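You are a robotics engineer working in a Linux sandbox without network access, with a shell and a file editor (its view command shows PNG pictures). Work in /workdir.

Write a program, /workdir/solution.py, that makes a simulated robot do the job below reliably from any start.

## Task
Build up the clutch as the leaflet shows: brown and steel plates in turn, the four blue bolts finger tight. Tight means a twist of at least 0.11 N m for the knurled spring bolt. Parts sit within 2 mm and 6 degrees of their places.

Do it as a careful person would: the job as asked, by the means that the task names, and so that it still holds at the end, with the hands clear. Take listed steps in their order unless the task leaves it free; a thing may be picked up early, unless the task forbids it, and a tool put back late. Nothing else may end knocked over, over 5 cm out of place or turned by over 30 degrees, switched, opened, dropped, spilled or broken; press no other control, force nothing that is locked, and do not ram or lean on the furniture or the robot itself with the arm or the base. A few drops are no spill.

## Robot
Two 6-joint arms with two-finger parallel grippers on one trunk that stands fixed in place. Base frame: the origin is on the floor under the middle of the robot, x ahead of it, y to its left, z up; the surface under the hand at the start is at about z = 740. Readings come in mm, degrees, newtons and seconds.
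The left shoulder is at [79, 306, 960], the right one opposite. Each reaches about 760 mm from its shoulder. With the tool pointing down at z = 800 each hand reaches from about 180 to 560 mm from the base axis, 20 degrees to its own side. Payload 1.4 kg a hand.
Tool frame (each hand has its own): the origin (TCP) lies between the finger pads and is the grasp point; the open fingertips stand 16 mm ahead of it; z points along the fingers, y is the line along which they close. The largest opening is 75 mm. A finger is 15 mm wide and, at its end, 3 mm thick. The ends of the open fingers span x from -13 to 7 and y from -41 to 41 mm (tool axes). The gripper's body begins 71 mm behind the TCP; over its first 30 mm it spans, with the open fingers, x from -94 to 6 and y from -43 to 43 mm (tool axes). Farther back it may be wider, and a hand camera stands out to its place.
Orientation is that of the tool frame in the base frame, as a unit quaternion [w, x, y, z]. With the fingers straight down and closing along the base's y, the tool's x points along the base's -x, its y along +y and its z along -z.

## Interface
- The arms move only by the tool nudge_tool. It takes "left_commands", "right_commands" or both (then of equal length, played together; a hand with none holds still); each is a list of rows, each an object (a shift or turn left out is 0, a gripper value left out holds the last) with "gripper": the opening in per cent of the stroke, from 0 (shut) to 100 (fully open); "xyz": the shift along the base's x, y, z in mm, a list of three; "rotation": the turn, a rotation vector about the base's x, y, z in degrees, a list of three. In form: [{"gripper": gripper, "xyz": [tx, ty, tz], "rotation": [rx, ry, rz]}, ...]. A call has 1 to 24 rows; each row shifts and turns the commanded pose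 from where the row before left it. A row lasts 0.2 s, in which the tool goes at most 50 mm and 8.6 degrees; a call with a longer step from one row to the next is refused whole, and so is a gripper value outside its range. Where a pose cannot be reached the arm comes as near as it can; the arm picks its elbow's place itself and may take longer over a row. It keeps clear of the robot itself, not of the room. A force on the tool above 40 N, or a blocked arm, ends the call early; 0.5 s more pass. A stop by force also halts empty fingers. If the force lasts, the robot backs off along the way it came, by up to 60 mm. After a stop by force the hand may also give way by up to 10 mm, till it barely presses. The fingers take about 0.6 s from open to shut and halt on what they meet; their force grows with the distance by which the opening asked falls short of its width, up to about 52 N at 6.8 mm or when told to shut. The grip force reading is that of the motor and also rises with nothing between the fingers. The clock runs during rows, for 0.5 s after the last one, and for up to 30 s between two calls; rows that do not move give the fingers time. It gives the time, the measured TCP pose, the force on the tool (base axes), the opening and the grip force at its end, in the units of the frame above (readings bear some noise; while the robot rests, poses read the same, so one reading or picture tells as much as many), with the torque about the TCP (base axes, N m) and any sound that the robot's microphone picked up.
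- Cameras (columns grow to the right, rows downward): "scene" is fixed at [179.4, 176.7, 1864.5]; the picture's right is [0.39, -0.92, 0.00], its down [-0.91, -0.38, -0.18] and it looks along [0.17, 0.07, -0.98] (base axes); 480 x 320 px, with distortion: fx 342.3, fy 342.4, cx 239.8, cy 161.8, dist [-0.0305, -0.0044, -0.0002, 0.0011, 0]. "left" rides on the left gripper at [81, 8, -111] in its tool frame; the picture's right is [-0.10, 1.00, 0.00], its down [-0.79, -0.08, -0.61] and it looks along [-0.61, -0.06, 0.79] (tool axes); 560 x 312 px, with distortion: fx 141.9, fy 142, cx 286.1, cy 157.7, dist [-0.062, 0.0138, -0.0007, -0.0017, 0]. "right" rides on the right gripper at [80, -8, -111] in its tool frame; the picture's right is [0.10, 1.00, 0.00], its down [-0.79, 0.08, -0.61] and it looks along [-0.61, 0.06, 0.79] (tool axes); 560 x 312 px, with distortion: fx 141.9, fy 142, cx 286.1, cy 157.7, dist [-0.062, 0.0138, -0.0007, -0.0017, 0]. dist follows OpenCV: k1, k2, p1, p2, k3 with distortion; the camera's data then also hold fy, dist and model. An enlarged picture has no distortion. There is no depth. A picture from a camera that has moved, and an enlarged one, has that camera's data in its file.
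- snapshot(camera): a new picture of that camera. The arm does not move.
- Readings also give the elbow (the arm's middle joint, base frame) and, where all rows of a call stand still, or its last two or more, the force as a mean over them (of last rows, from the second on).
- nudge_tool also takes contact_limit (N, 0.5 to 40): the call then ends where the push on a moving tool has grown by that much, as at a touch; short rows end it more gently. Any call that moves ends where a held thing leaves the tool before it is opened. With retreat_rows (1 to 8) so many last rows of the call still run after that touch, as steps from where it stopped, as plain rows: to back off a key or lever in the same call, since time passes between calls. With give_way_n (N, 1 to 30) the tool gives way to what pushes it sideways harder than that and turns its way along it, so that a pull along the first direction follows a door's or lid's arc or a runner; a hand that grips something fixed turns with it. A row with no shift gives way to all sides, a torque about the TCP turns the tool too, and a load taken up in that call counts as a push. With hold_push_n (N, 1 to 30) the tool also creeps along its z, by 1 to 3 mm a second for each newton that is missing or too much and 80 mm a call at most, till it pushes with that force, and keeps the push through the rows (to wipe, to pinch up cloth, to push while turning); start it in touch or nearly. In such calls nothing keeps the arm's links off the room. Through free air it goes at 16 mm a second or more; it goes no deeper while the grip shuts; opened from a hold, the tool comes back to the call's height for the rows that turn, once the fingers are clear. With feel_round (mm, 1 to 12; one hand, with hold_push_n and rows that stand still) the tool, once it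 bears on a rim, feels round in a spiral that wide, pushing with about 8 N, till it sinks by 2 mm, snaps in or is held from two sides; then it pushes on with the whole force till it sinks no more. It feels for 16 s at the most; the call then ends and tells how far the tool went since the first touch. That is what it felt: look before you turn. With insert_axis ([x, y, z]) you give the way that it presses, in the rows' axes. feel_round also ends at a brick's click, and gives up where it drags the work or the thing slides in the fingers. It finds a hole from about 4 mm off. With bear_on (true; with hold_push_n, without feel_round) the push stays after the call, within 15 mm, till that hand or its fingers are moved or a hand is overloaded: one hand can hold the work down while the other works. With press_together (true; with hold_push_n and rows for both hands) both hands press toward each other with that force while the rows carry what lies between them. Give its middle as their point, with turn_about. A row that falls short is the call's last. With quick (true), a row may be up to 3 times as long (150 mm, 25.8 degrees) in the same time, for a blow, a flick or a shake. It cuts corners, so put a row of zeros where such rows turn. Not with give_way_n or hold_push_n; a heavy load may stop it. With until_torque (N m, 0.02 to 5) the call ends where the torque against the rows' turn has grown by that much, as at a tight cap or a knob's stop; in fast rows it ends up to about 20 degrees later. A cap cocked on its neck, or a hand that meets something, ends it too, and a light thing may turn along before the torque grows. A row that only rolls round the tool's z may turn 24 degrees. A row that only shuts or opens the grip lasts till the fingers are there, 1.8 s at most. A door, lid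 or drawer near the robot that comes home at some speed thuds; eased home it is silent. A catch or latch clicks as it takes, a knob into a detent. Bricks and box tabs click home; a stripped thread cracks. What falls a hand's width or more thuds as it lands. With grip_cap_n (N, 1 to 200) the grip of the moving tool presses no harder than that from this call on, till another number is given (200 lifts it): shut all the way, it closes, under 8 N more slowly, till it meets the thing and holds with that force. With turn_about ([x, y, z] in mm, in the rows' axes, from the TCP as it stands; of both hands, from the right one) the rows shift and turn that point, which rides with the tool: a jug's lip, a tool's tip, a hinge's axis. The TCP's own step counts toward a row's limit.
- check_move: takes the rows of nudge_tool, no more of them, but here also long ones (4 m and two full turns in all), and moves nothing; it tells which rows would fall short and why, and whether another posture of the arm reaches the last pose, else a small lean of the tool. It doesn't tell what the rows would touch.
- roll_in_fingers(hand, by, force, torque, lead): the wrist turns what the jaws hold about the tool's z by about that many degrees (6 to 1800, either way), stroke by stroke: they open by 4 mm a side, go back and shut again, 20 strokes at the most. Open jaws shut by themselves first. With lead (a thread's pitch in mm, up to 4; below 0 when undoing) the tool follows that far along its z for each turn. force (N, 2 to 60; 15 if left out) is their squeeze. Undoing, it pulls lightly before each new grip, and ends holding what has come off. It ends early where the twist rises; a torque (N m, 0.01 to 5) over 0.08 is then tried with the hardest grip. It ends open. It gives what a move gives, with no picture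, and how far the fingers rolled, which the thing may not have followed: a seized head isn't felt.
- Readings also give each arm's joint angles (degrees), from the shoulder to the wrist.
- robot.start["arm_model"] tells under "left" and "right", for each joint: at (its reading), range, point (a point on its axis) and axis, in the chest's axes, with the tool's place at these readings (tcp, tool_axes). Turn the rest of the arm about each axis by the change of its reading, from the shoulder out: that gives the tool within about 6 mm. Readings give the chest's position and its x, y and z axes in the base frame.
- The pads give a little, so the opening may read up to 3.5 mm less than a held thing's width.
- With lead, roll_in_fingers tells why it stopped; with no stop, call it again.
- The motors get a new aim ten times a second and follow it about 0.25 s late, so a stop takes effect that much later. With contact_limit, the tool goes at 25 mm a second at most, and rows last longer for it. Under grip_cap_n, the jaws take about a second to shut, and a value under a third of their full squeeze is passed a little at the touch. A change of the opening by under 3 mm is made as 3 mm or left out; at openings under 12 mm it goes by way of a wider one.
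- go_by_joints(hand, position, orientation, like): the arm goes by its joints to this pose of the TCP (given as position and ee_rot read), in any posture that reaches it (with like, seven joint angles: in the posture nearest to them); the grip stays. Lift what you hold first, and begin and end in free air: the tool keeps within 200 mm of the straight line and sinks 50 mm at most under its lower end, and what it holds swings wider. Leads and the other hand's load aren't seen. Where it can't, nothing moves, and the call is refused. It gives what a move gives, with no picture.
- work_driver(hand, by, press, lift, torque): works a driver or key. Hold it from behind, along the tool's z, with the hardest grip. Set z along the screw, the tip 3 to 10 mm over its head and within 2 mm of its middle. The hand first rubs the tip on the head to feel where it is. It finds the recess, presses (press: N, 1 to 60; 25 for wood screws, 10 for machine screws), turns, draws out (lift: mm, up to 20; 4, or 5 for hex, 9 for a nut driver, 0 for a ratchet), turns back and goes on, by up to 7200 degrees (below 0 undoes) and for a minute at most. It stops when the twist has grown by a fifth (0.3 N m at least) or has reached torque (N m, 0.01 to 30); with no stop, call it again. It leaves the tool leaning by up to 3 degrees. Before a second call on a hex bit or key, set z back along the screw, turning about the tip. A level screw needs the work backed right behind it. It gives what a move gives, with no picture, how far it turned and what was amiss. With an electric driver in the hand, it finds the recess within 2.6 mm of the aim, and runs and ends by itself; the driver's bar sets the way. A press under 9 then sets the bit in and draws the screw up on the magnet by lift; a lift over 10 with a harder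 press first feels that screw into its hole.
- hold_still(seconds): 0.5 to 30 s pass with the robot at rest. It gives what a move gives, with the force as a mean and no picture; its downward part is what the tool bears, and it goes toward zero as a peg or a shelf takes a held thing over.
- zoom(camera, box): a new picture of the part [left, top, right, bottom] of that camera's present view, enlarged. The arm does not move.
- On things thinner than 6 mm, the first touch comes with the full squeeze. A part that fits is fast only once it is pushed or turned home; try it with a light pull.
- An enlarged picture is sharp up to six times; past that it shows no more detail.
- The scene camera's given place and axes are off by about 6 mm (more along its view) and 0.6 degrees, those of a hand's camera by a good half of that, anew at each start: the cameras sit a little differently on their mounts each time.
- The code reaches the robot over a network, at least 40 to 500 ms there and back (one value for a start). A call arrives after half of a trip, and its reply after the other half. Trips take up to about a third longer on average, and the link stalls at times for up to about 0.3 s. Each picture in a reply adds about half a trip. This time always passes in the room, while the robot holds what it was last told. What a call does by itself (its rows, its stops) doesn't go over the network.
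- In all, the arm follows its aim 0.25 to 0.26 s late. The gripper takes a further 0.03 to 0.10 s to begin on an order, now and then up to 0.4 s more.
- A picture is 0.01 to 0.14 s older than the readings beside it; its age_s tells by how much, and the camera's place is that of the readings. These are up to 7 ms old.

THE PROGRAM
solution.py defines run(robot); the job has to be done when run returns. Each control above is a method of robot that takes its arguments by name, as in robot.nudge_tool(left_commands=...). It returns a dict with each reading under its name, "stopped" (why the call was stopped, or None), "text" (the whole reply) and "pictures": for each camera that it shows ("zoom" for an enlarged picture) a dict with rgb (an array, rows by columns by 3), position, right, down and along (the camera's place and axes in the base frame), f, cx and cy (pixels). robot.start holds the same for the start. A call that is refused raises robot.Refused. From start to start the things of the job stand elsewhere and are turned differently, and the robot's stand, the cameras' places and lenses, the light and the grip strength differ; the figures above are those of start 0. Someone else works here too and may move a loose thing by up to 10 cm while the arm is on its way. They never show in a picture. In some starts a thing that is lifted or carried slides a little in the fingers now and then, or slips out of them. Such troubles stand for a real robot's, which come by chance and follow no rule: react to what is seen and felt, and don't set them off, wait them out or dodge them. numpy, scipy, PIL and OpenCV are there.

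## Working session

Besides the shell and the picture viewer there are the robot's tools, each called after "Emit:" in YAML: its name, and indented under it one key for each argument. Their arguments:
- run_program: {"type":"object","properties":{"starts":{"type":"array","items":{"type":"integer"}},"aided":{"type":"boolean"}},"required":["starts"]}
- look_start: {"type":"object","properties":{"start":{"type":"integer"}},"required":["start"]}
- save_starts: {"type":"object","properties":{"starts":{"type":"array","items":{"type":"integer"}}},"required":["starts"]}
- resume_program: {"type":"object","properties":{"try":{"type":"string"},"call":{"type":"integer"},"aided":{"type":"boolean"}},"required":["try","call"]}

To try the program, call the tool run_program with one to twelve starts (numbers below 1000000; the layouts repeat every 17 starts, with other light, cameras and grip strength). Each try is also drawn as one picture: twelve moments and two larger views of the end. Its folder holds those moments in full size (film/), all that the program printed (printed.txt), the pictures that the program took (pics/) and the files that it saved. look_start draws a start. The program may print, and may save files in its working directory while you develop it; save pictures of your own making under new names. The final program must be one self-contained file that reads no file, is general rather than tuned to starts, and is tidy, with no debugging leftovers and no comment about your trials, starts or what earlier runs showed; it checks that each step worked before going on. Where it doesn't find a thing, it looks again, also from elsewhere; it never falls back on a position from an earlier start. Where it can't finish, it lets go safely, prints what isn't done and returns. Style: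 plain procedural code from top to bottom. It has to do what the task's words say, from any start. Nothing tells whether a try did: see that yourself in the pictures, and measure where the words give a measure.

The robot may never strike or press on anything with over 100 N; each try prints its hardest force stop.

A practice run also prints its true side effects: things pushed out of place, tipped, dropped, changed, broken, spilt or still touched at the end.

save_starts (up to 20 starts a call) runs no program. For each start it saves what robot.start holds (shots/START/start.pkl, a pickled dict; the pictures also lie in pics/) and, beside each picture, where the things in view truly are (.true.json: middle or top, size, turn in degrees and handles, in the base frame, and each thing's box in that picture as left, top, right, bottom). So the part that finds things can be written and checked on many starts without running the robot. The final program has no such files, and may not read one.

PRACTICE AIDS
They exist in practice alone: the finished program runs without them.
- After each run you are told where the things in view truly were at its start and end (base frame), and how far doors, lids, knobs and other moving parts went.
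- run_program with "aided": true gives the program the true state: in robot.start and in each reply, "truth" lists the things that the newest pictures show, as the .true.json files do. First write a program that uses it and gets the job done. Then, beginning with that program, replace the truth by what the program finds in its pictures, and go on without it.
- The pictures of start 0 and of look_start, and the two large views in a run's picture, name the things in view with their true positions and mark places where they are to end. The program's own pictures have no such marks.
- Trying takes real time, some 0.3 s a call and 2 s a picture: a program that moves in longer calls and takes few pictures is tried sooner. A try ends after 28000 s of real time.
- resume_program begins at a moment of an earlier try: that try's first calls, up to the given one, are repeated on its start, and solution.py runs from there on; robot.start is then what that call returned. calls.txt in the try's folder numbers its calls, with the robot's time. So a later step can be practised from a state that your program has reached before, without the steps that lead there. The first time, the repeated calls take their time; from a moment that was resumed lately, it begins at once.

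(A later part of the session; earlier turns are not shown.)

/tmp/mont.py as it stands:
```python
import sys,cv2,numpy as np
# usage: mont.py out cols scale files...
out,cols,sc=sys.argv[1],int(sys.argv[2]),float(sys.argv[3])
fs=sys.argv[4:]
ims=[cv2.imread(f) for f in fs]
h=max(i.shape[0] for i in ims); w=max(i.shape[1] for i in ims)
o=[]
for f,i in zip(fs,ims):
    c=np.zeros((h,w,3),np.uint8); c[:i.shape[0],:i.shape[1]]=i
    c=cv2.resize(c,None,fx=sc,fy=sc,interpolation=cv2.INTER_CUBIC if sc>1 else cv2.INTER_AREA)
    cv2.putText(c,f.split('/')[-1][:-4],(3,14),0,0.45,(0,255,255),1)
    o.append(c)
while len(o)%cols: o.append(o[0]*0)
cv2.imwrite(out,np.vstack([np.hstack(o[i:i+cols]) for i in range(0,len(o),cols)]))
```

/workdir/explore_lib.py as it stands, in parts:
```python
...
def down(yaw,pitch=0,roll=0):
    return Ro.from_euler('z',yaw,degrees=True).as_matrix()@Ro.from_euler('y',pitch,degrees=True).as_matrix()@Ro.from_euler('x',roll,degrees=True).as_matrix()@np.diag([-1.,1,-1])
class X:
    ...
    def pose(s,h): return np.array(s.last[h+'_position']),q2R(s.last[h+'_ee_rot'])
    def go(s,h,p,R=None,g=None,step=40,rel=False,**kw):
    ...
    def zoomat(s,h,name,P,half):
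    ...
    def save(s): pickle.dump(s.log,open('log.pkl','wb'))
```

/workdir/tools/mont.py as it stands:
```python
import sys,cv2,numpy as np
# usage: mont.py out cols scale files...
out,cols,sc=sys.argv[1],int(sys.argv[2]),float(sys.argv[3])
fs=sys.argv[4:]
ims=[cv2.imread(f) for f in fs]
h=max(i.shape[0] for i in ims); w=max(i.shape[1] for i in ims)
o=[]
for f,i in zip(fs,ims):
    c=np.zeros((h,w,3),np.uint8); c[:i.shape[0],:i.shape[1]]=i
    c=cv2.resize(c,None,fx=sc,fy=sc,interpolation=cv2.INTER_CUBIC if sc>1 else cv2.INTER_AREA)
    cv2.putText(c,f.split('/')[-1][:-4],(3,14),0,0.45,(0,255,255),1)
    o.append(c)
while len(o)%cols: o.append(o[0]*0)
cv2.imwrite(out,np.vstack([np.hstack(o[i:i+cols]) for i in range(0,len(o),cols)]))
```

View /tmp/a.png

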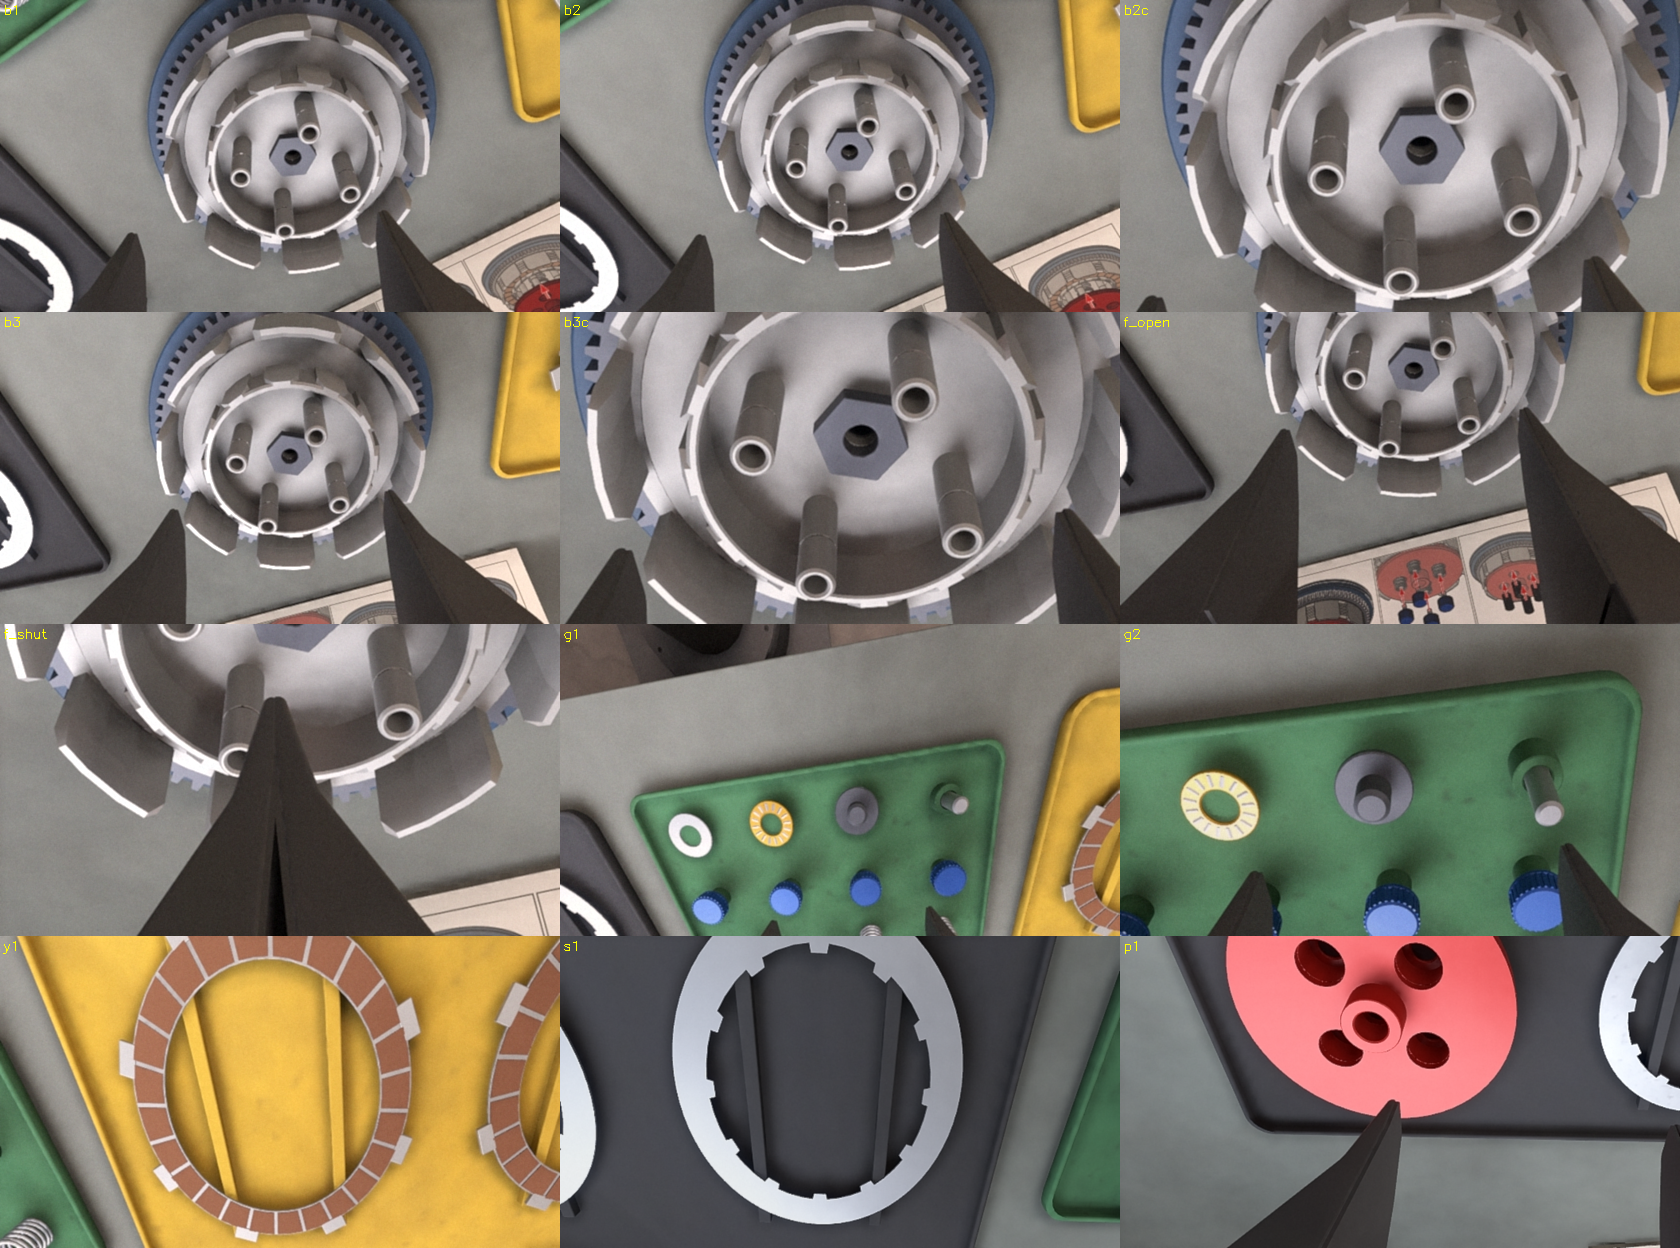

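View /workdir/runs/006_start6/film.png

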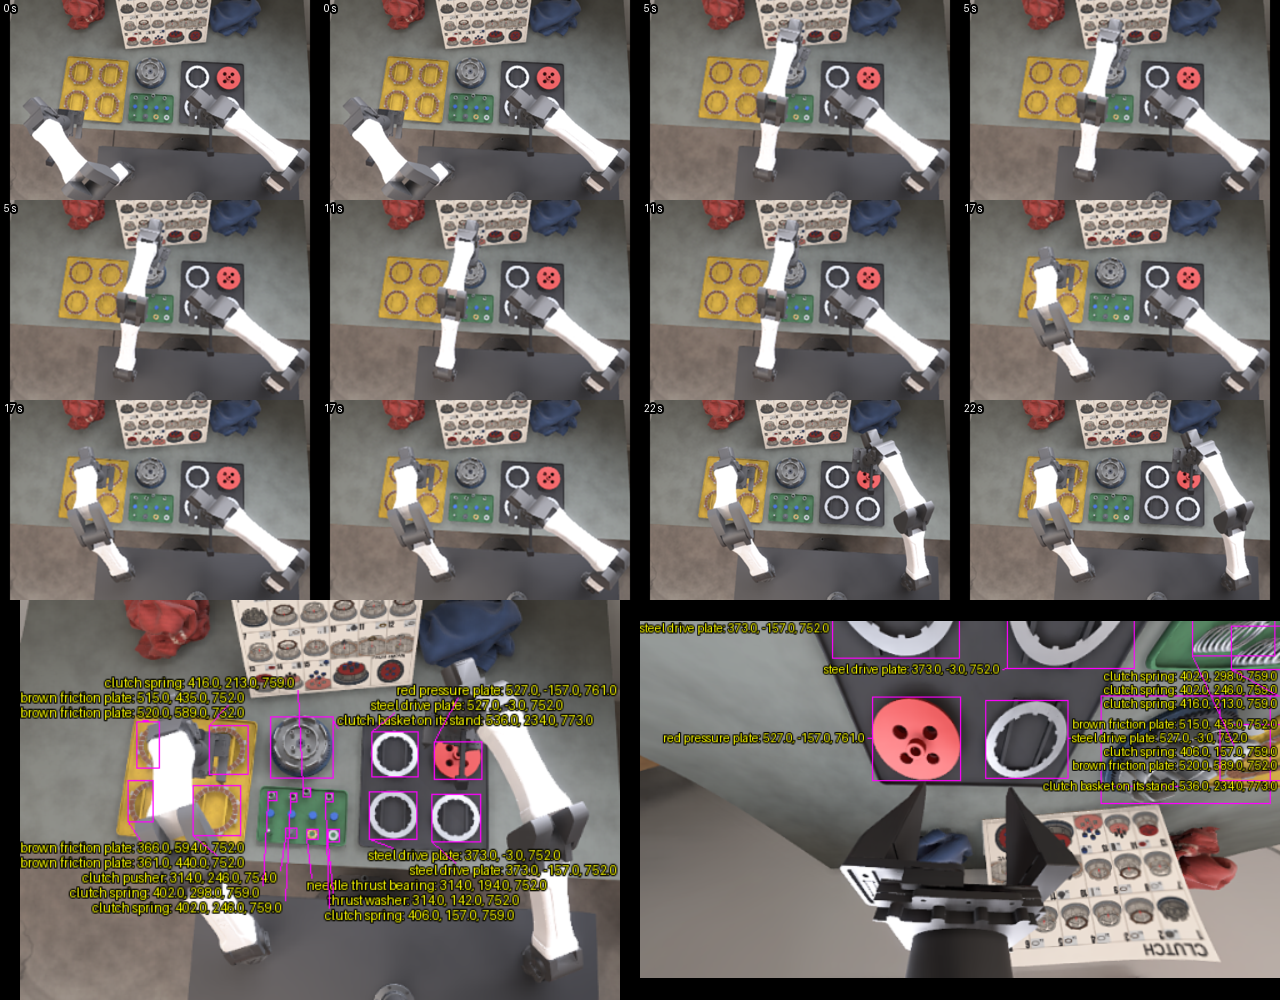

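```bash
cd /workdir; cat > /tmp/m.py <<'E'
import pickle,numpy as np,cv2,json
for s in range(17):
    th={}
    for c in ['scene','left','right']:
        for t in json.load(open(f'shots/{s}/pics/000_{c}.true.json'))['things']:
            th[(t['name'],tuple(t['centre']))]=t
    d=pickle.load(open(f'shots/{s}/start.pkl','rb'))
    am=d['arm_model']
    print('---',s,am['left']['point'][0],am['right']['point'][0],d['chest position'])
    g=lambda n:[tuple(int(v) for v in k[1][:2])+(int(th[k]['yaw']),) for k in sorted(th) if n in k[0]]
    print('  B',g('basket'),'br',g('brown'),'st',g('steel'),'red',g('red'))
    print('  rod',g('rod'),g('pusher'),g('needle'),g('washer'),'spr',g('spring'))
    for c in ['left','right']:
        p=d['pictures'][c]
        from scipy.spatial.transform import Rotation as Ro
        q=d[c+'_ee_rot'];R=Ro.from_quat([q[1],q[2],q[3],q[0]]).as_matrix()
        print('  ',c,np.round(R.T@(p['position']-d[c+'_position']),1),np.round(R.T@p['along'],3),np.round(R.T@p['right'],3),p['f'],p['cx'],p['cy'],p['rgb'].shape,p['dist'])
E
python3 /tmp/m.py
```

```text
--- 0 [60.0, 300.0, -40.9] [60.0, -300.0, -40.9] [-0.0, -0.0, 960.2]
  B [(499, 291, -92)] br [(314, 521, -68), (315, 675, -68), (468, 520, -68), (469, 674, -68)] st [(323, -107, -90), (323, 47, -90), (477, 47, -90)] red [(477, -107, -90)]
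  rod [(271, 372, -97)] [(264, 321, -97)] [(258, 269, -97)] [(251, 217, -97)] spr [(345, 258, -97), (352, 310, -97), (358, 361, -97)]
   left [  80.1    7.5 -111. ] [-0.611 -0.061  0.789] [-0.098  0.995  0.001] 141.9 286.1 157.7 (312, 560, 3) [-0.062   0.0138 -0.0007 -0.0017  0.    ]
   right [  81.8   -7.4 -110.4] [-0.611  0.06   0.789] [ 0.097  0.995 -0.   ] 141.9 286.1 157.7 (312, 560, 3) [-0.062   0.0138 -0.0007 -0.0017  0.    ]
--- 1 [60.0, 300.0, -40.9] [60.0, -300.0, -40.9] [0.1, -0.0, 959.8]
  B [(501, 162, -91)] br [(331, 418, -70), (337, 572, -70), (485, 412, -70), (491, 566, -70)] st [(323, -207, -90), (323, -53, -90), (477, -53, -90)] red [(455, -188, 89)]
  rod [(256, 269, -90)] [(256, 217, -90)] [(256, 165, -90)] [(256, 113, -90)] spr [(344, 181, 113), (344, 217, -90), (344, 269, -90)]
   left [  80.     8.7 -110.8] [-0.609 -0.061  0.791] [-0.098  0.995  0.001] 141.9 286.1 157.7 (312, 560, 3) [-0.062   0.0138 -0.0007 -0.0017  0.    ]
   right [  80.7   -9.3 -110.5] [-0.61  0.06  0.79] [0.098 0.995 0.   ] 141.9 286.1 157.7 (312, 560, 3) [-0.062   0.0138 -0.0007 -0.0017  0.    ]
--- 2 [60.0, 300.0, -40.9] [60.0, -300.0, -40.9] [0.2, -0.1, 960.0]
  B [(590, 79, -92)] br [(430, 445, -62), (444, 292, -62), (584, 459, -62), (598, 306, -62)] st [(423, -307, -90), (423, -153, -90), (577, -153, -90)] red [(577, -307, -90)]
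  rod [(359, 143, -93)] [(357, 91, -93)] [(354, 39, -93)] [(352, -13, -93)] spr [(442, 35, -93), (456, 158, 66), (458, 73, 35)]
   left [  81.5    8.2 -111.1] [-0.61 -0.06  0.79] [-0.098  0.995  0.   ] 141.9 286.1 157.7 (312, 560, 3) [-0.062   0.0138 -0.0007 -0.0017  0.    ]
   right [  78.8   -7.4 -110.8] [-0.61   0.059  0.79 ] [0.096 0.995 0.   ] 141.9 286.1 157.7 (312, 560, 3) [-0.062   0.0138 -0.0007 -0.0017  0.    ]
--- 3 [60.0, 300.0, -40.9] [60.0, -300.0, -40.9] [0.0, -0.0, 959.9]
  B [(502, 132, -97)] br [(327, 496, -65), (334, 342, -65), (480, 503, -65), (488, 349, -65)] st [(323, -257, -90), (323, -103, -90), (477, -103, -90)] red [(477, -257, -90)]
  rod [(273, 202, -95)] [(269, 150, -95)] [(264, 98, -95)] [(260, 47, -95)] spr [(352, 91, -95), (356, 143, -95), (361, 195, -95)]
   left [  80.3    8.8 -110.8] [-0.61  -0.059  0.79 ] [-0.097  0.995  0.   ] 141.9 286.1 157.7 (312, 560, 3) [-0.062   0.0138 -0.0007 -0.0017  0.    ]
   right [  79.8   -9.3 -111.2] [-0.609  0.06   0.791] [ 0.097  0.995 -0.001] 141.9 286.1 157.7 (312, 560, 3) [-0.062   0.0138 -0.0007 -0.0017  0.    ]
--- 4 [60.0, 300.0, -40.9] [60.0, -300.0, -40.9] [-0.0, 0.1, 960.1]
  B [(669, 135, 176)] br [(471, 493, -64), (480, 339, -64), (625, 501, -64), (634, 348, -64)] st [(459, -256, -91), (462, -102, -91), (616, -105, -91)] red [(644, -257, -114)]
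  rod [] [(404, 150, -92)] [(403, 98, -92)] [(401, 46, -92)] spr [(497, 198, 24), (540, 28, 0), (552, 116, 41), (624, 16, -146)]
   left [  81.     7.8 -110.7] [-0.609 -0.061  0.791] [-0.099  0.995  0.   ] 141.9 286.1 157.7 (312, 560, 3) [-0.062   0.0138 -0.0007 -0.0017  0.    ]
   right [  79.2   -6.9 -110.4] [-0.608  0.06   0.792] [ 0.097  0.995 -0.001] 141.9 286.1 157.7 (312, 560, 3) [-0.062   0.0138 -0.0007 -0.0017  0.    ]
--- 5 [60.0, 300.0, -40.9] [60.0, -300.0, -40.9] [-0.0, 0.2, 959.8]
  B [(491, 241, -81)] br [(304, 447, -67), (304, 601, -67), (458, 448, -67), (458, 602, -67)] st [(323, -157, -90), (323, -3, -90), (477, -3, -90)] red [(516, -150, 105)]
  rod [(267, 296, -96)] [(261, 244, -96)] [(256, 192, -96)] [(251, 141, -96)] spr [(344, 184, -96), (349, 235, -96), (354, 287, -96)]
   left [  81.3    8.  -111.1] [-0.611 -0.06   0.789] [-0.099  0.995 -0.001] 141.9 286.1 157.7 (312, 560, 3) [-0.062   0.0138 -0.0007 -0.0017  0.    ]
   right [  78.9   -7.7 -110.5] [-0.609  0.059  0.791] [0.099 0.995 0.001] 141.9 286.1 157.7 (312, 560, 3) [-0.062   0.0138 -0.0007 -0.0017  0.    ]
--- 6 [60.0, 300.0, -40.9] [60.0, -300.0, -40.9] [0.0, 0.0, 959.8]
  B [(536, 234, -83)] br [(361, 440, -69), (366, 594, -69), (515, 435, -69), (520, 589, -69)] st [(373, -157, -90), (373, -3, -90), (527, -3, -90)] red [(527, -157, -90)]
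  rod [(314, 298, -90)] [(314, 246, -90)] [(314, 194, -90)] [(314, 142, -90)] spr [(402, 246, -90), (402, 298, -90), (416, 213, -100)]
   left [  79.8    8.1 -110.7] [-0.608 -0.059  0.792] [-0.098  0.995 -0.001] 141.9 286.1 157.7 (312, 560, 3) [-0.062   0.0138 -0.0007 -0.0017  0.    ]
   right [  80.8   -8.9 -110.8] [-0.607  0.062  0.793] [ 0.097  0.995 -0.003] 141.9 286.1 157.7 (312, 560, 3) [-0.062   0.0138 -0.0007 -0.0017  0.    ]
--- 7 [60.0, 300.0, -40.9] [60.0, -300.0, -40.9] [0.1, 0.0, 960.1]
  B [(548, 131, -82)] br [(352, 348, -70), (358, 502, -70), (506, 342, -70), (512, 496, -70)] st [(373, -257, -90), (373, -103, -90), (527, -103, -90)] red [(517, -244, 14)]
  rod [(319, 197, -89)] [(320, 145, -89)] [(321, 93, -89)] [(322, 41, -89)] spr [(399, 75, 157), (407, 199, -89), (408, 147, -89)]
   left [  80.4    7.4 -110.9] [-0.607 -0.062  0.792] [-0.098  0.995  0.002] 141.9 286.1 157.7 (312, 560, 3) [-0.062   0.0138 -0.0007 -0.0017  0.    ]
   right [  80.6   -7.  -110.8] [-0.607  0.059  0.793] [0.097 0.995 0.   ] 141.9 286.1 157.7 (312, 560, 3) [-0.062   0.0138 -0.0007 -0.0017  0.    ]
--- 8 [60.0, 300.0, -40.9] [60.0, -300.0, -40.9] [0.0, -0.0, 960.1]
  B [(526, 137, -88)] br [(379, 510, -66), (383, 356, -66), (533, 513, -66), (537, 359, -66)] st [(373, -257, -90), (373, -103, -90), (527, -103, -90)] red [(527, -257, -90)]
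  rod [(305, 212, -89)] [(306, 160, -89)] [(307, 108, -89)] [(308, 56, -89)] spr [(386, 110, -112), (393, 214, -89), (394, 162, -89)]
   left [  79.5    8.1 -110.8] [-0.61 -0.06  0.79] [-0.099  0.995 -0.   ] 141.9 286.1 157.7 (312, 560, 3) [-0.062   0.0138 -0.0007 -0.0017  0.    ]
   right [  81.6   -8.7 -110.9] [-0.609  0.059  0.791] [ 0.097  0.995 -0.   ] 141.9 286.1 157.7 (312, 560, 3) [-0.062   0.0138 -0.0007 -0.0017  0.    ]
--- 9 [60.0, 300.0, -40.9] [60.0, -300.0, -40.9] [-0.0, -0.1, 959.9]
  B [(586, 149, -82)] br [(426, 420, -74), (443, 573, -74), (579, 403, -74), (596, 556, -74)] st [(423, -207, -90), (423, -53, -90), (577, -53, -90)] red [(595, -208, 146)]
  rod [(364, 248, -90)] [(364, 196, -90)] [(364, 144, -90)] [(364, 92, -90)] spr [(452, 144, -90), (452, 248, -90), (571, 272, -175)]
   left [  80.6    6.9 -110.9] [-0.612 -0.059  0.789] [-0.098  0.995 -0.001] 141.9 286.1 157.7 (312, 560, 3) [-0.062   0.0138 -0.0007 -0.0017  0.    ]
   right [  80.8   -6.8 -110.2] [-0.612  0.06   0.789] [ 0.098  0.995 -0.   ] 141.9 286.1 157.7 (312, 560, 3) [-0.062   0.0138 -0.0007 -0.0017  0.    ]
--- 10 [60.0, 300.0, -40.9] [60.0, -300.0, -40.9] [0.2, 0.0, 959.9]
  B [(507, 105, -93)] br [(320, 380, -76), (342, 532, -76), (473, 358, -76), (495, 510, -76)] st [(302, -254, -92), (307, -100, -92), (461, -105, -92)] red [(469, -257, -178)]
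  rod [(264, 198, -90)] [(264, 146, -90)] [(264, 94, -90)] [(264, 42, -90)] spr [(345, 185, 84), (352, 94, -90), (397, 87, -179)]
   left [  80.6    7.3 -110.8] [-0.608 -0.061  0.792] [-0.099  0.995  0.001] 141.9 286.1 157.7 (312, 560, 3) [-0.062   0.0138 -0.0007 -0.0017  0.    ]
   right [  80.2   -6.9 -110.8] [-0.608  0.06   0.792] [0.098 0.995 0.   ] 141.9 286.1 157.7 (312, 560, 3) [-0.062   0.0138 -0.0007 -0.0017  0.    ]
--- 11 [60.0, 300.0, -40.9] [60.0, -300.0, -40.9] [0.0, 0.1, 960.2]
  B [(497, 172, -99)] br [(339, 398, -70), (346, 552, -70), (493, 391, -70), (500, 545, -70)] st [(335, -56, -89), (338, -210, -89), (489, -52, -89)] red [(492, -206, -89)]
  rod [(262, 254, -91)] [(261, 202, -91)] [(260, 150, -91)] [(259, 98, -91)] spr [(348, 148, -91), (349, 200, -91), (350, 252, -91)]
   left [  81.2    8.1 -110.8] [-0.608 -0.062  0.791] [-0.097  0.995  0.003] 141.9 286.1 157.7 (312, 560, 3) [-0.062   0.0138 -0.0007 -0.0017  0.    ]
   right [  78.8   -7.5 -111.2] [-0.607  0.059  0.793] [0.099 0.995 0.001] 141.9 286.1 157.7 (312, 560, 3) [-0.062   0.0138 -0.0007 -0.0017  0.    ]
--- 12 [60.0, 300.0, -40.9] [60.0, -300.0, -40.9] [-0.2, 0.1, 960.1]
  B [(501, 97, -75)] br [(326, 498, -63), (337, 344, -63), (480, 509, -63), (491, 355, -63)] st [(323, -257, -90), (323, -103, -90), (477, -103, -90)] red [(477, -257, -90)]
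  rod [(269, 188, -90)] [(269, 136, -90)] [(270, 84, -90)] [(270, 32, -90)] spr [(357, 137, -90), (357, 189, -90), (420, 222, -133)]
   left [  80.5    7.9 -110.3] [-0.61  -0.061  0.79 ] [-0.098  0.995  0.001] 141.9 286.1 157.7 (312, 560, 3) [-0.062   0.0138 -0.0007 -0.0017  0.    ]
   right [  81.9   -8.3 -110.5] [-0.61   0.059  0.79 ] [0.097 0.995 0.   ] 141.9 286.1 157.7 (312, 560, 3) [-0.062   0.0138 -0.0007 -0.0017  0.    ]
--- 13 [60.0, 300.0, -40.9] [60.0, -300.0, -40.9] [0.0, 0.1, 960.0]
  B [(534, 54, -83)] br [(403, 274, -69), (407, 428, -69), (557, 270, -69), (561, 424, -69)] st [(373, -357, -90), (373, -203, -90), (527, -203, -90)] red [(527, -357, -90)]
  rod [(314, 98, -90)] [(314, 46, -90)] [(314, -6, -90)] [(314, -58, -90)] spr [(402, -6, -90), (402, 98, -90), (414, 50, 30)]
   left [  81.3    8.1 -111.2] [-0.608 -0.061  0.791] [-0.097  0.995  0.003] 141.9 286.1 157.7 (312, 560, 3) [-0.062   0.0138 -0.0007 -0.0017  0.    ]
   right [  79.2   -7.3 -110.6] [-0.608  0.059  0.792] [0.1   0.995 0.002] 141.9 286.1 157.7 (312, 560, 3) [-0.062   0.0138 -0.0007 -0.0017  0.    ]
--- 14 [60.0, 300.0, -40.9] [60.0, -300.0, -40.9] [0.0, 0.0, 960.0]
  B [(564, 12, 90)] br [(394, 411, -67), (396, 257, -67), (548, 413, -67), (550, 259, -67)] st [(373, -357, -90), (373, -203, -90), (527, -203, -90)] red [(570, -350, -17)]
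  rod [(310, 103, -94)] [(306, 51, -94)] [(303, -1, -94)] [(300, -53, -94)] spr [(394, 46, -94), (397, 97, -94), (443, 54, -91)]
   left [  80.2    8.7 -111.1] [-0.608 -0.06   0.792] [-0.098  0.995 -0.001] 141.9 286.1 157.7 (312, 560, 3) [-0.062   0.0138 -0.0007 -0.0017  0.    ]
   right [  79.8   -9.1 -110.5] [-0.609  0.061  0.791] [ 0.098  0.995 -0.001] 141.9 286.1 157.7 (312, 560, 3) [-0.062   0.0138 -0.0007 -0.0017  0.    ]
--- 15 [60.0, 300.0, -40.9] [60.0, -300.0, -40.9] [-0.1, -0.1, 960.1]
  B [(598, 157, -88)] br [(428, 517, -65), (433, 363, -65), (581, 523, -65), (587, 369, -65)] st [(423, -257, -90), (423, -103, -90), (577, -103, -90)] red [(596, -258, -5)]
  rod [(353, 203, -94)] [(350, 151, -94)] [(346, 99, -94)] [(343, 47, -94)] spr [(434, 93, -94), (438, 145, -94), (441, 196, -94)]
   left [  80.7    8.5 -110.7] [-0.611 -0.06   0.789] [-0.098  0.995 -0.001] 141.9 286.1 157.7 (312, 560, 3) [-0.062   0.0138 -0.0007 -0.0017  0.    ]
   right [  79.7   -9.  -110.7] [-0.61   0.062  0.79 ] [ 0.098  0.995 -0.002] 141.9 286.1 157.7 (312, 560, 3) [-0.062   0.0138 -0.0007 -0.0017  0.    ]
--- 16 [60.0, 300.0, -40.9] [60.0, -300.0, -40.9] [-0.1, -0.1, 960.1]
  B [(639, 27, -86)] br [(505, 271, -68), (508, 425, -68), (659, 268, -68), (662, 422, -68)] st [(473, -357, -90), (473, -203, -90), (627, -203, -90)] red [(627, -357, -90)]
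  rod [] [(423, 45, -92)] [(421, -7, -92)] [(420, -59, -92)] spr [(508, -62, -92), (512, 94, -92), (521, 2, 32), (675, -88, -126)]
   left [  80.2    8.4 -110.9] [-0.608 -0.06   0.792] [-0.098  0.995  0.001] 141.9 286.1 157.7 (312, 560, 3) [-0.062   0.0138 -0.0007 -0.0017  0.    ]
   right [  79.6   -8.6 -110.6] [-0.609  0.059  0.791] [0.097 0.995 0.001] 141.9 286.1 157.7 (312, 560, 3) [-0.062   0.0138 -0.0007 -0.0017  0.    ]
```

```bash
cd /workdir
cat explore_lib.py > solution.py; cat >> solution.py <<'E'
def run(robot):
    x=X(robot); L=[]
    def n(rows,tag='',**kw):
        p0,R0=x.pose('left')
        x.last=robot.nudge_tool(left_commands=[dict(xyz=[float(a) for a in r[:3]],rotation=[float(a) for a in (r[3:6] if len(r)>3 else [0,0,0])]) for r in rows],**kw)
        p1,R1=x.pose('left')
        L.append((tag,rows,{k:v for k,v in x.last.items() if k not in('pictures','truth')}))
        print(tag,np.round(np.sum(rows,0),1),'->',np.round(p1-p0,1),np.round(Ro.from_matrix(R1@R0.T).as_rotvec(degrees=True),1),p1,x.last['left_joint angles'],x.last['left_wrist_force'],x.last['t'])
    n([[0,0,0]],'zero')
    x.go('left',[450,250,880],down(0,-20))
    for i in range(3): n([[0,0,0]],'zero')
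    for ax in range(3):
        e=np.eye(3)[ax]
        for i in range(6): n([e*1],'+1')
        for i in range(10): n([-e*1],'-1')
        n([e*4],'+4')
    for k in range(3):
        rows=[];prev=np.zeros(6)
        for i in range(16):
            a=(1-i/15)*(-1)**i
            cur=np.array([8,8,8,2,2,2])*a
            rows.append(cur-prev);prev=cur
        n(rows,'dither')
    n([[20,0,0]],'20');n([[0,0,0]],'zero');n([[-20,0,0]],'20');n([[0,0,0]],'zero')
    n([[0,0,20]],'20');n([[0,0,0]],'zero');n([[0,0,-20]],'20');n([[0,0,0]],'zero')
    n([[0,20,0]],'20');n([[0,0,0]],'zero');n([[0,-20,0]],'20');n([[0,0,0]],'zero')
    pickle.dump(L,open('L.pkl','wb'))
    x.go('left',[400,200,880],down(0,0))
    x.go('right',[380,-60,900],down(90,-30))
    x.zoomat('right','side',[380,200,940],130)
    x.zoomat('right','side2',[400,200,890],50)
    robot.snapshot(camera='right')
    x.go('left',[400,200,880],down(90,0))
    x.zoomat('right','side3',[380,200,940],130)
    x.zoomat('right','side4',[400,200,890],50)
    x.save()
E
```

```text
(no output)
```

Emit:
run_program:
  starts: [6]
  aided: true

```text
start 6: the program ran to its end; ended at 92 s after 79 calls; force stops 0; side effects: none; picture: runs/007_start6/film.png
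truly, at the start (base frame, mm): clutch basket on its stand middle [536.0, 234.0, 773.0], turned -83.0 degrees; brown friction plate middle [520.0, 589.0, 752.0], turned -69.0 degrees; steel drive plate middle [527.0, -3.0, 752.0], turned -90.0 degrees; brown friction plate middle [515.0, 435.0, 752.0], turned -69.0 degrees; steel drive plate middle [373.0, -3.0, 752.0], turned -90.0 degrees; brown friction plate middle [366.0, 594.0, 752.0], turned -69.0 degrees; steel drive plate middle [373.0, -157.0, 752.0], turned -90.0 degrees; brown friction plate middle [361.0, 440.0, 752.0], turned -69.0 degrees; clutch push rod middle [314.0, 298.0, 762.0], turned -90.0 degrees; clutch pusher middle [314.0, 246.0, 754.0], turned -90.0 degrees; needle thrust bearing middle [314.0, 194.0, 752.0], turned -90.0 degrees; thrust washer middle [314.0, 142.0, 752.0], turned -90.0 degrees; red pressure plate middle [527.0, -157.0, 761.0], turned -90.0 degrees; clutch spring middle [402.0, 298.0, 759.0], turned -90.0 degrees; clutch spring middle [402.0, 246.0, 759.0], turned -90.0 degrees; clutch spring middle [416.0, 213.0, 759.0], turned -100.0 degrees
truly, at the end (base frame, mm): clutch basket on its stand middle [536.0, 234.0, 773.0], turned -83.0 degrees; brown friction plate middle [520.0, 589.0, 752.0], turned -69.0 degrees; steel drive plate middle [527.0, -3.0, 752.0], turned -90.0 degrees; brown friction plate middle [515.0, 435.0, 752.0], turned -69.0 degrees; steel drive plate middle [373.0, -3.0, 752.0], turned -90.0 degrees; brown friction plate middle [366.0, 594.0, 752.0], turned -69.0 degrees; steel drive plate middle [373.0, -157.0, 752.0], turned -90.0 degrees; brown friction plate middle [361.0, 440.0, 752.0], turned -69.0 degrees; clutch push rod middle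 [314.0, 298.0, 762.0], turned -90.0 degrees; clutch pusher middle [314.0, 246.0, 754.0], turned -90.0 degrees; needle thrust bearing middle [314.0, 194.0, 752.0], turned -90.0 degrees; thrust washer middle [314.0, 142.0, 752.0], turned -90.0 degrees; red pressure plate middle [527.0, -157.0, 761.0], turned -90.0 degrees; clutch spring middle [402.0, 298.0, 759.0], turned -90.0 degrees; clutch spring middle [402.0, 246.0, 759.0], turned -90.0 degrees; clutch spring middle [416.0, 213.0, 759.0], turned -100.0 degrees
-0.] -> [ 1.3 -1.1  2.4] [-0.1 -0.3 -0.1] [450.6 249.7 880.5] [7.6, 21.2, 0.0, 102.3, 36.6, 92.5, 7.2] [-2.6, 0.1, -0.5] 66.0
dither [-0. -0. -0. -0. -0. -0.] -> [-2.8  0.9 -1.7] [-0.   0.2  0.1] [447.8 250.6 878.8] [7.5, 21.0, 0.0, 102.9, 36.5, 92.5, 7.2] [-0.7, -0.1, -1.2] 70.0
20 [20  0  0] -> [24.2 -1.2  2.2] [-0.2 -1.3  0.2] [472.  249.4 881. ] [7.2, 24.7, 0.0, 97.2, 37.2, 92.5, 7.2] [-3.7, 0.3, -0.2] 71.0
zero [0 0 0] -> [-1.3  0.3  0.4] [0.1 0.6 0. ] [470.7 249.7 881.4] [7.2, 24.8, 0.0, 96.9, 37.9, 92.5, 7.2] [-4.3, 0.4, 0.8] 72.1
20 [-20   0   0] -> [-24.7   1.1  -2.9] [ 0.1  1.6 -0.2] [446.  250.8 878.5] [7.5, 21.3, 0.0, 102.4, 37.6, 92.5, 7.2] [3.8, -0.1, -0.1] 73.2
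zero [0 0 0] -> [ 0.8 -0.1  0.3] [ 0.  -0.5  0. ] [446.8 250.7 878.8] [7.5, 21.2, 0.0, 102.5, 37.3, 92.5, 7.2] [5.0, 0.2, -0.6] 74.1
20 [ 0  0 20] -> [ 6.1 -0.4 19.1] [-0.1 -1.4 -0. ] [452.9 250.3 897.9] [7.4, 19.9, 0.0, 99.9, 39.6, 92.5, 7.2] [1.2, -0.1, -1.8] 75.1
zero [0 0 0] -> [-2.4  0.5  0. ] [-0.   0.6  0.1] [450.5 250.8 897.9] [7.4, 19.9, 0.0, 99.8, 40.3, 92.5, 7.2] [1.3, -1.1, -0.8] 76.1
20 [  0   0 -20] -> [ -5.5   0.6 -16.8] [0.1 1.1 0. ] [445.  251.4 881.1] [7.4, 20.8, 0.0, 102.5, 37.8, 92.5, 7.2] [0.0, 0.7, 1.9] 77.1
zero [0 0 0] -> [ 2.9 -0.2  0.1] [-0.1 -0.8 -0. ] [447.9 251.2 881.2] [7.4, 20.8, 0.0, 102.5, 37.0, 92.5, 7.2] [-0.1, 0.2, 2.7] 78.2
20 [ 0 20  0] -> [-0.7 19.8 -2.4] [0.4 0.5 0.8] [447.2 271.  878.8] [4.6, 20.8, 0.0, 103.1, 36.9, 92.1, 5.2] [3.9, -0.2, 0.0] 79.2
zero [0 0 0] -> [0.2 0.3 0. ] [-0.1  0.  -0.2] [447.4 271.3 878.8] [4.5, 20.7, 0.0, 103.1, 36.8, 91.9, 4.8] [3.7, -0.2, -0.5] 80.2
20 [  0 -20   0] -> [ -1.8 -20.8  -0.1] [-0.4 -0.1 -1.5] [445.6 250.5 878.7] [7.5, 20.8, 0.0, 103.1, 36.8, 92.1, 6.4] [-2.6, 0.1, -0.1] 81.3
zero [0 0 0] -> [ 0.1 -0.6 -0.1] [-0.   0.   0.2] [445.7 249.9 878.6] [7.5, 20.8, 0.0, 103.1, 36.8, 92.1, 6.8] [-3.7, 0.1, 0.3] 82.2
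go left [400 200 880] err [10.3  1.3  1.3] [ 0.5 -2.7 -0.3] None [] F [-4.4, 1.3, -0.9] t 83.6 real 0.9
go right [380 -60 900] err [-2.  -2.1  1.9] [-1.   0.6 -2.2] None [] F [1.1, -0.3, 1.2] t 86.8 real 2.0
  zoom side [229, 169, 331, 251] (312, 560, 3) 519.3 302.4 -41.6 real 1.3
  zoom side2 [226, 164, 320, 216] (312, 560, 3) 830.4 358.0 -36.6 real 0.9
go left [400 200 880] err [-3.3 -1.  -2.1] [ 0.   0.3 -1.3] None [] F [4.8, -0.2, 0.5] t 91.4 real 2.1
  zoom side3 [226, 168, 328, 250] (312, 560, 3) 519.3 314.1 -37.8 real 1.0
  zoom side4 [224, 163, 318, 215] (312, 560, 3) 830.4 370.3 -31.0 real 0.9
```

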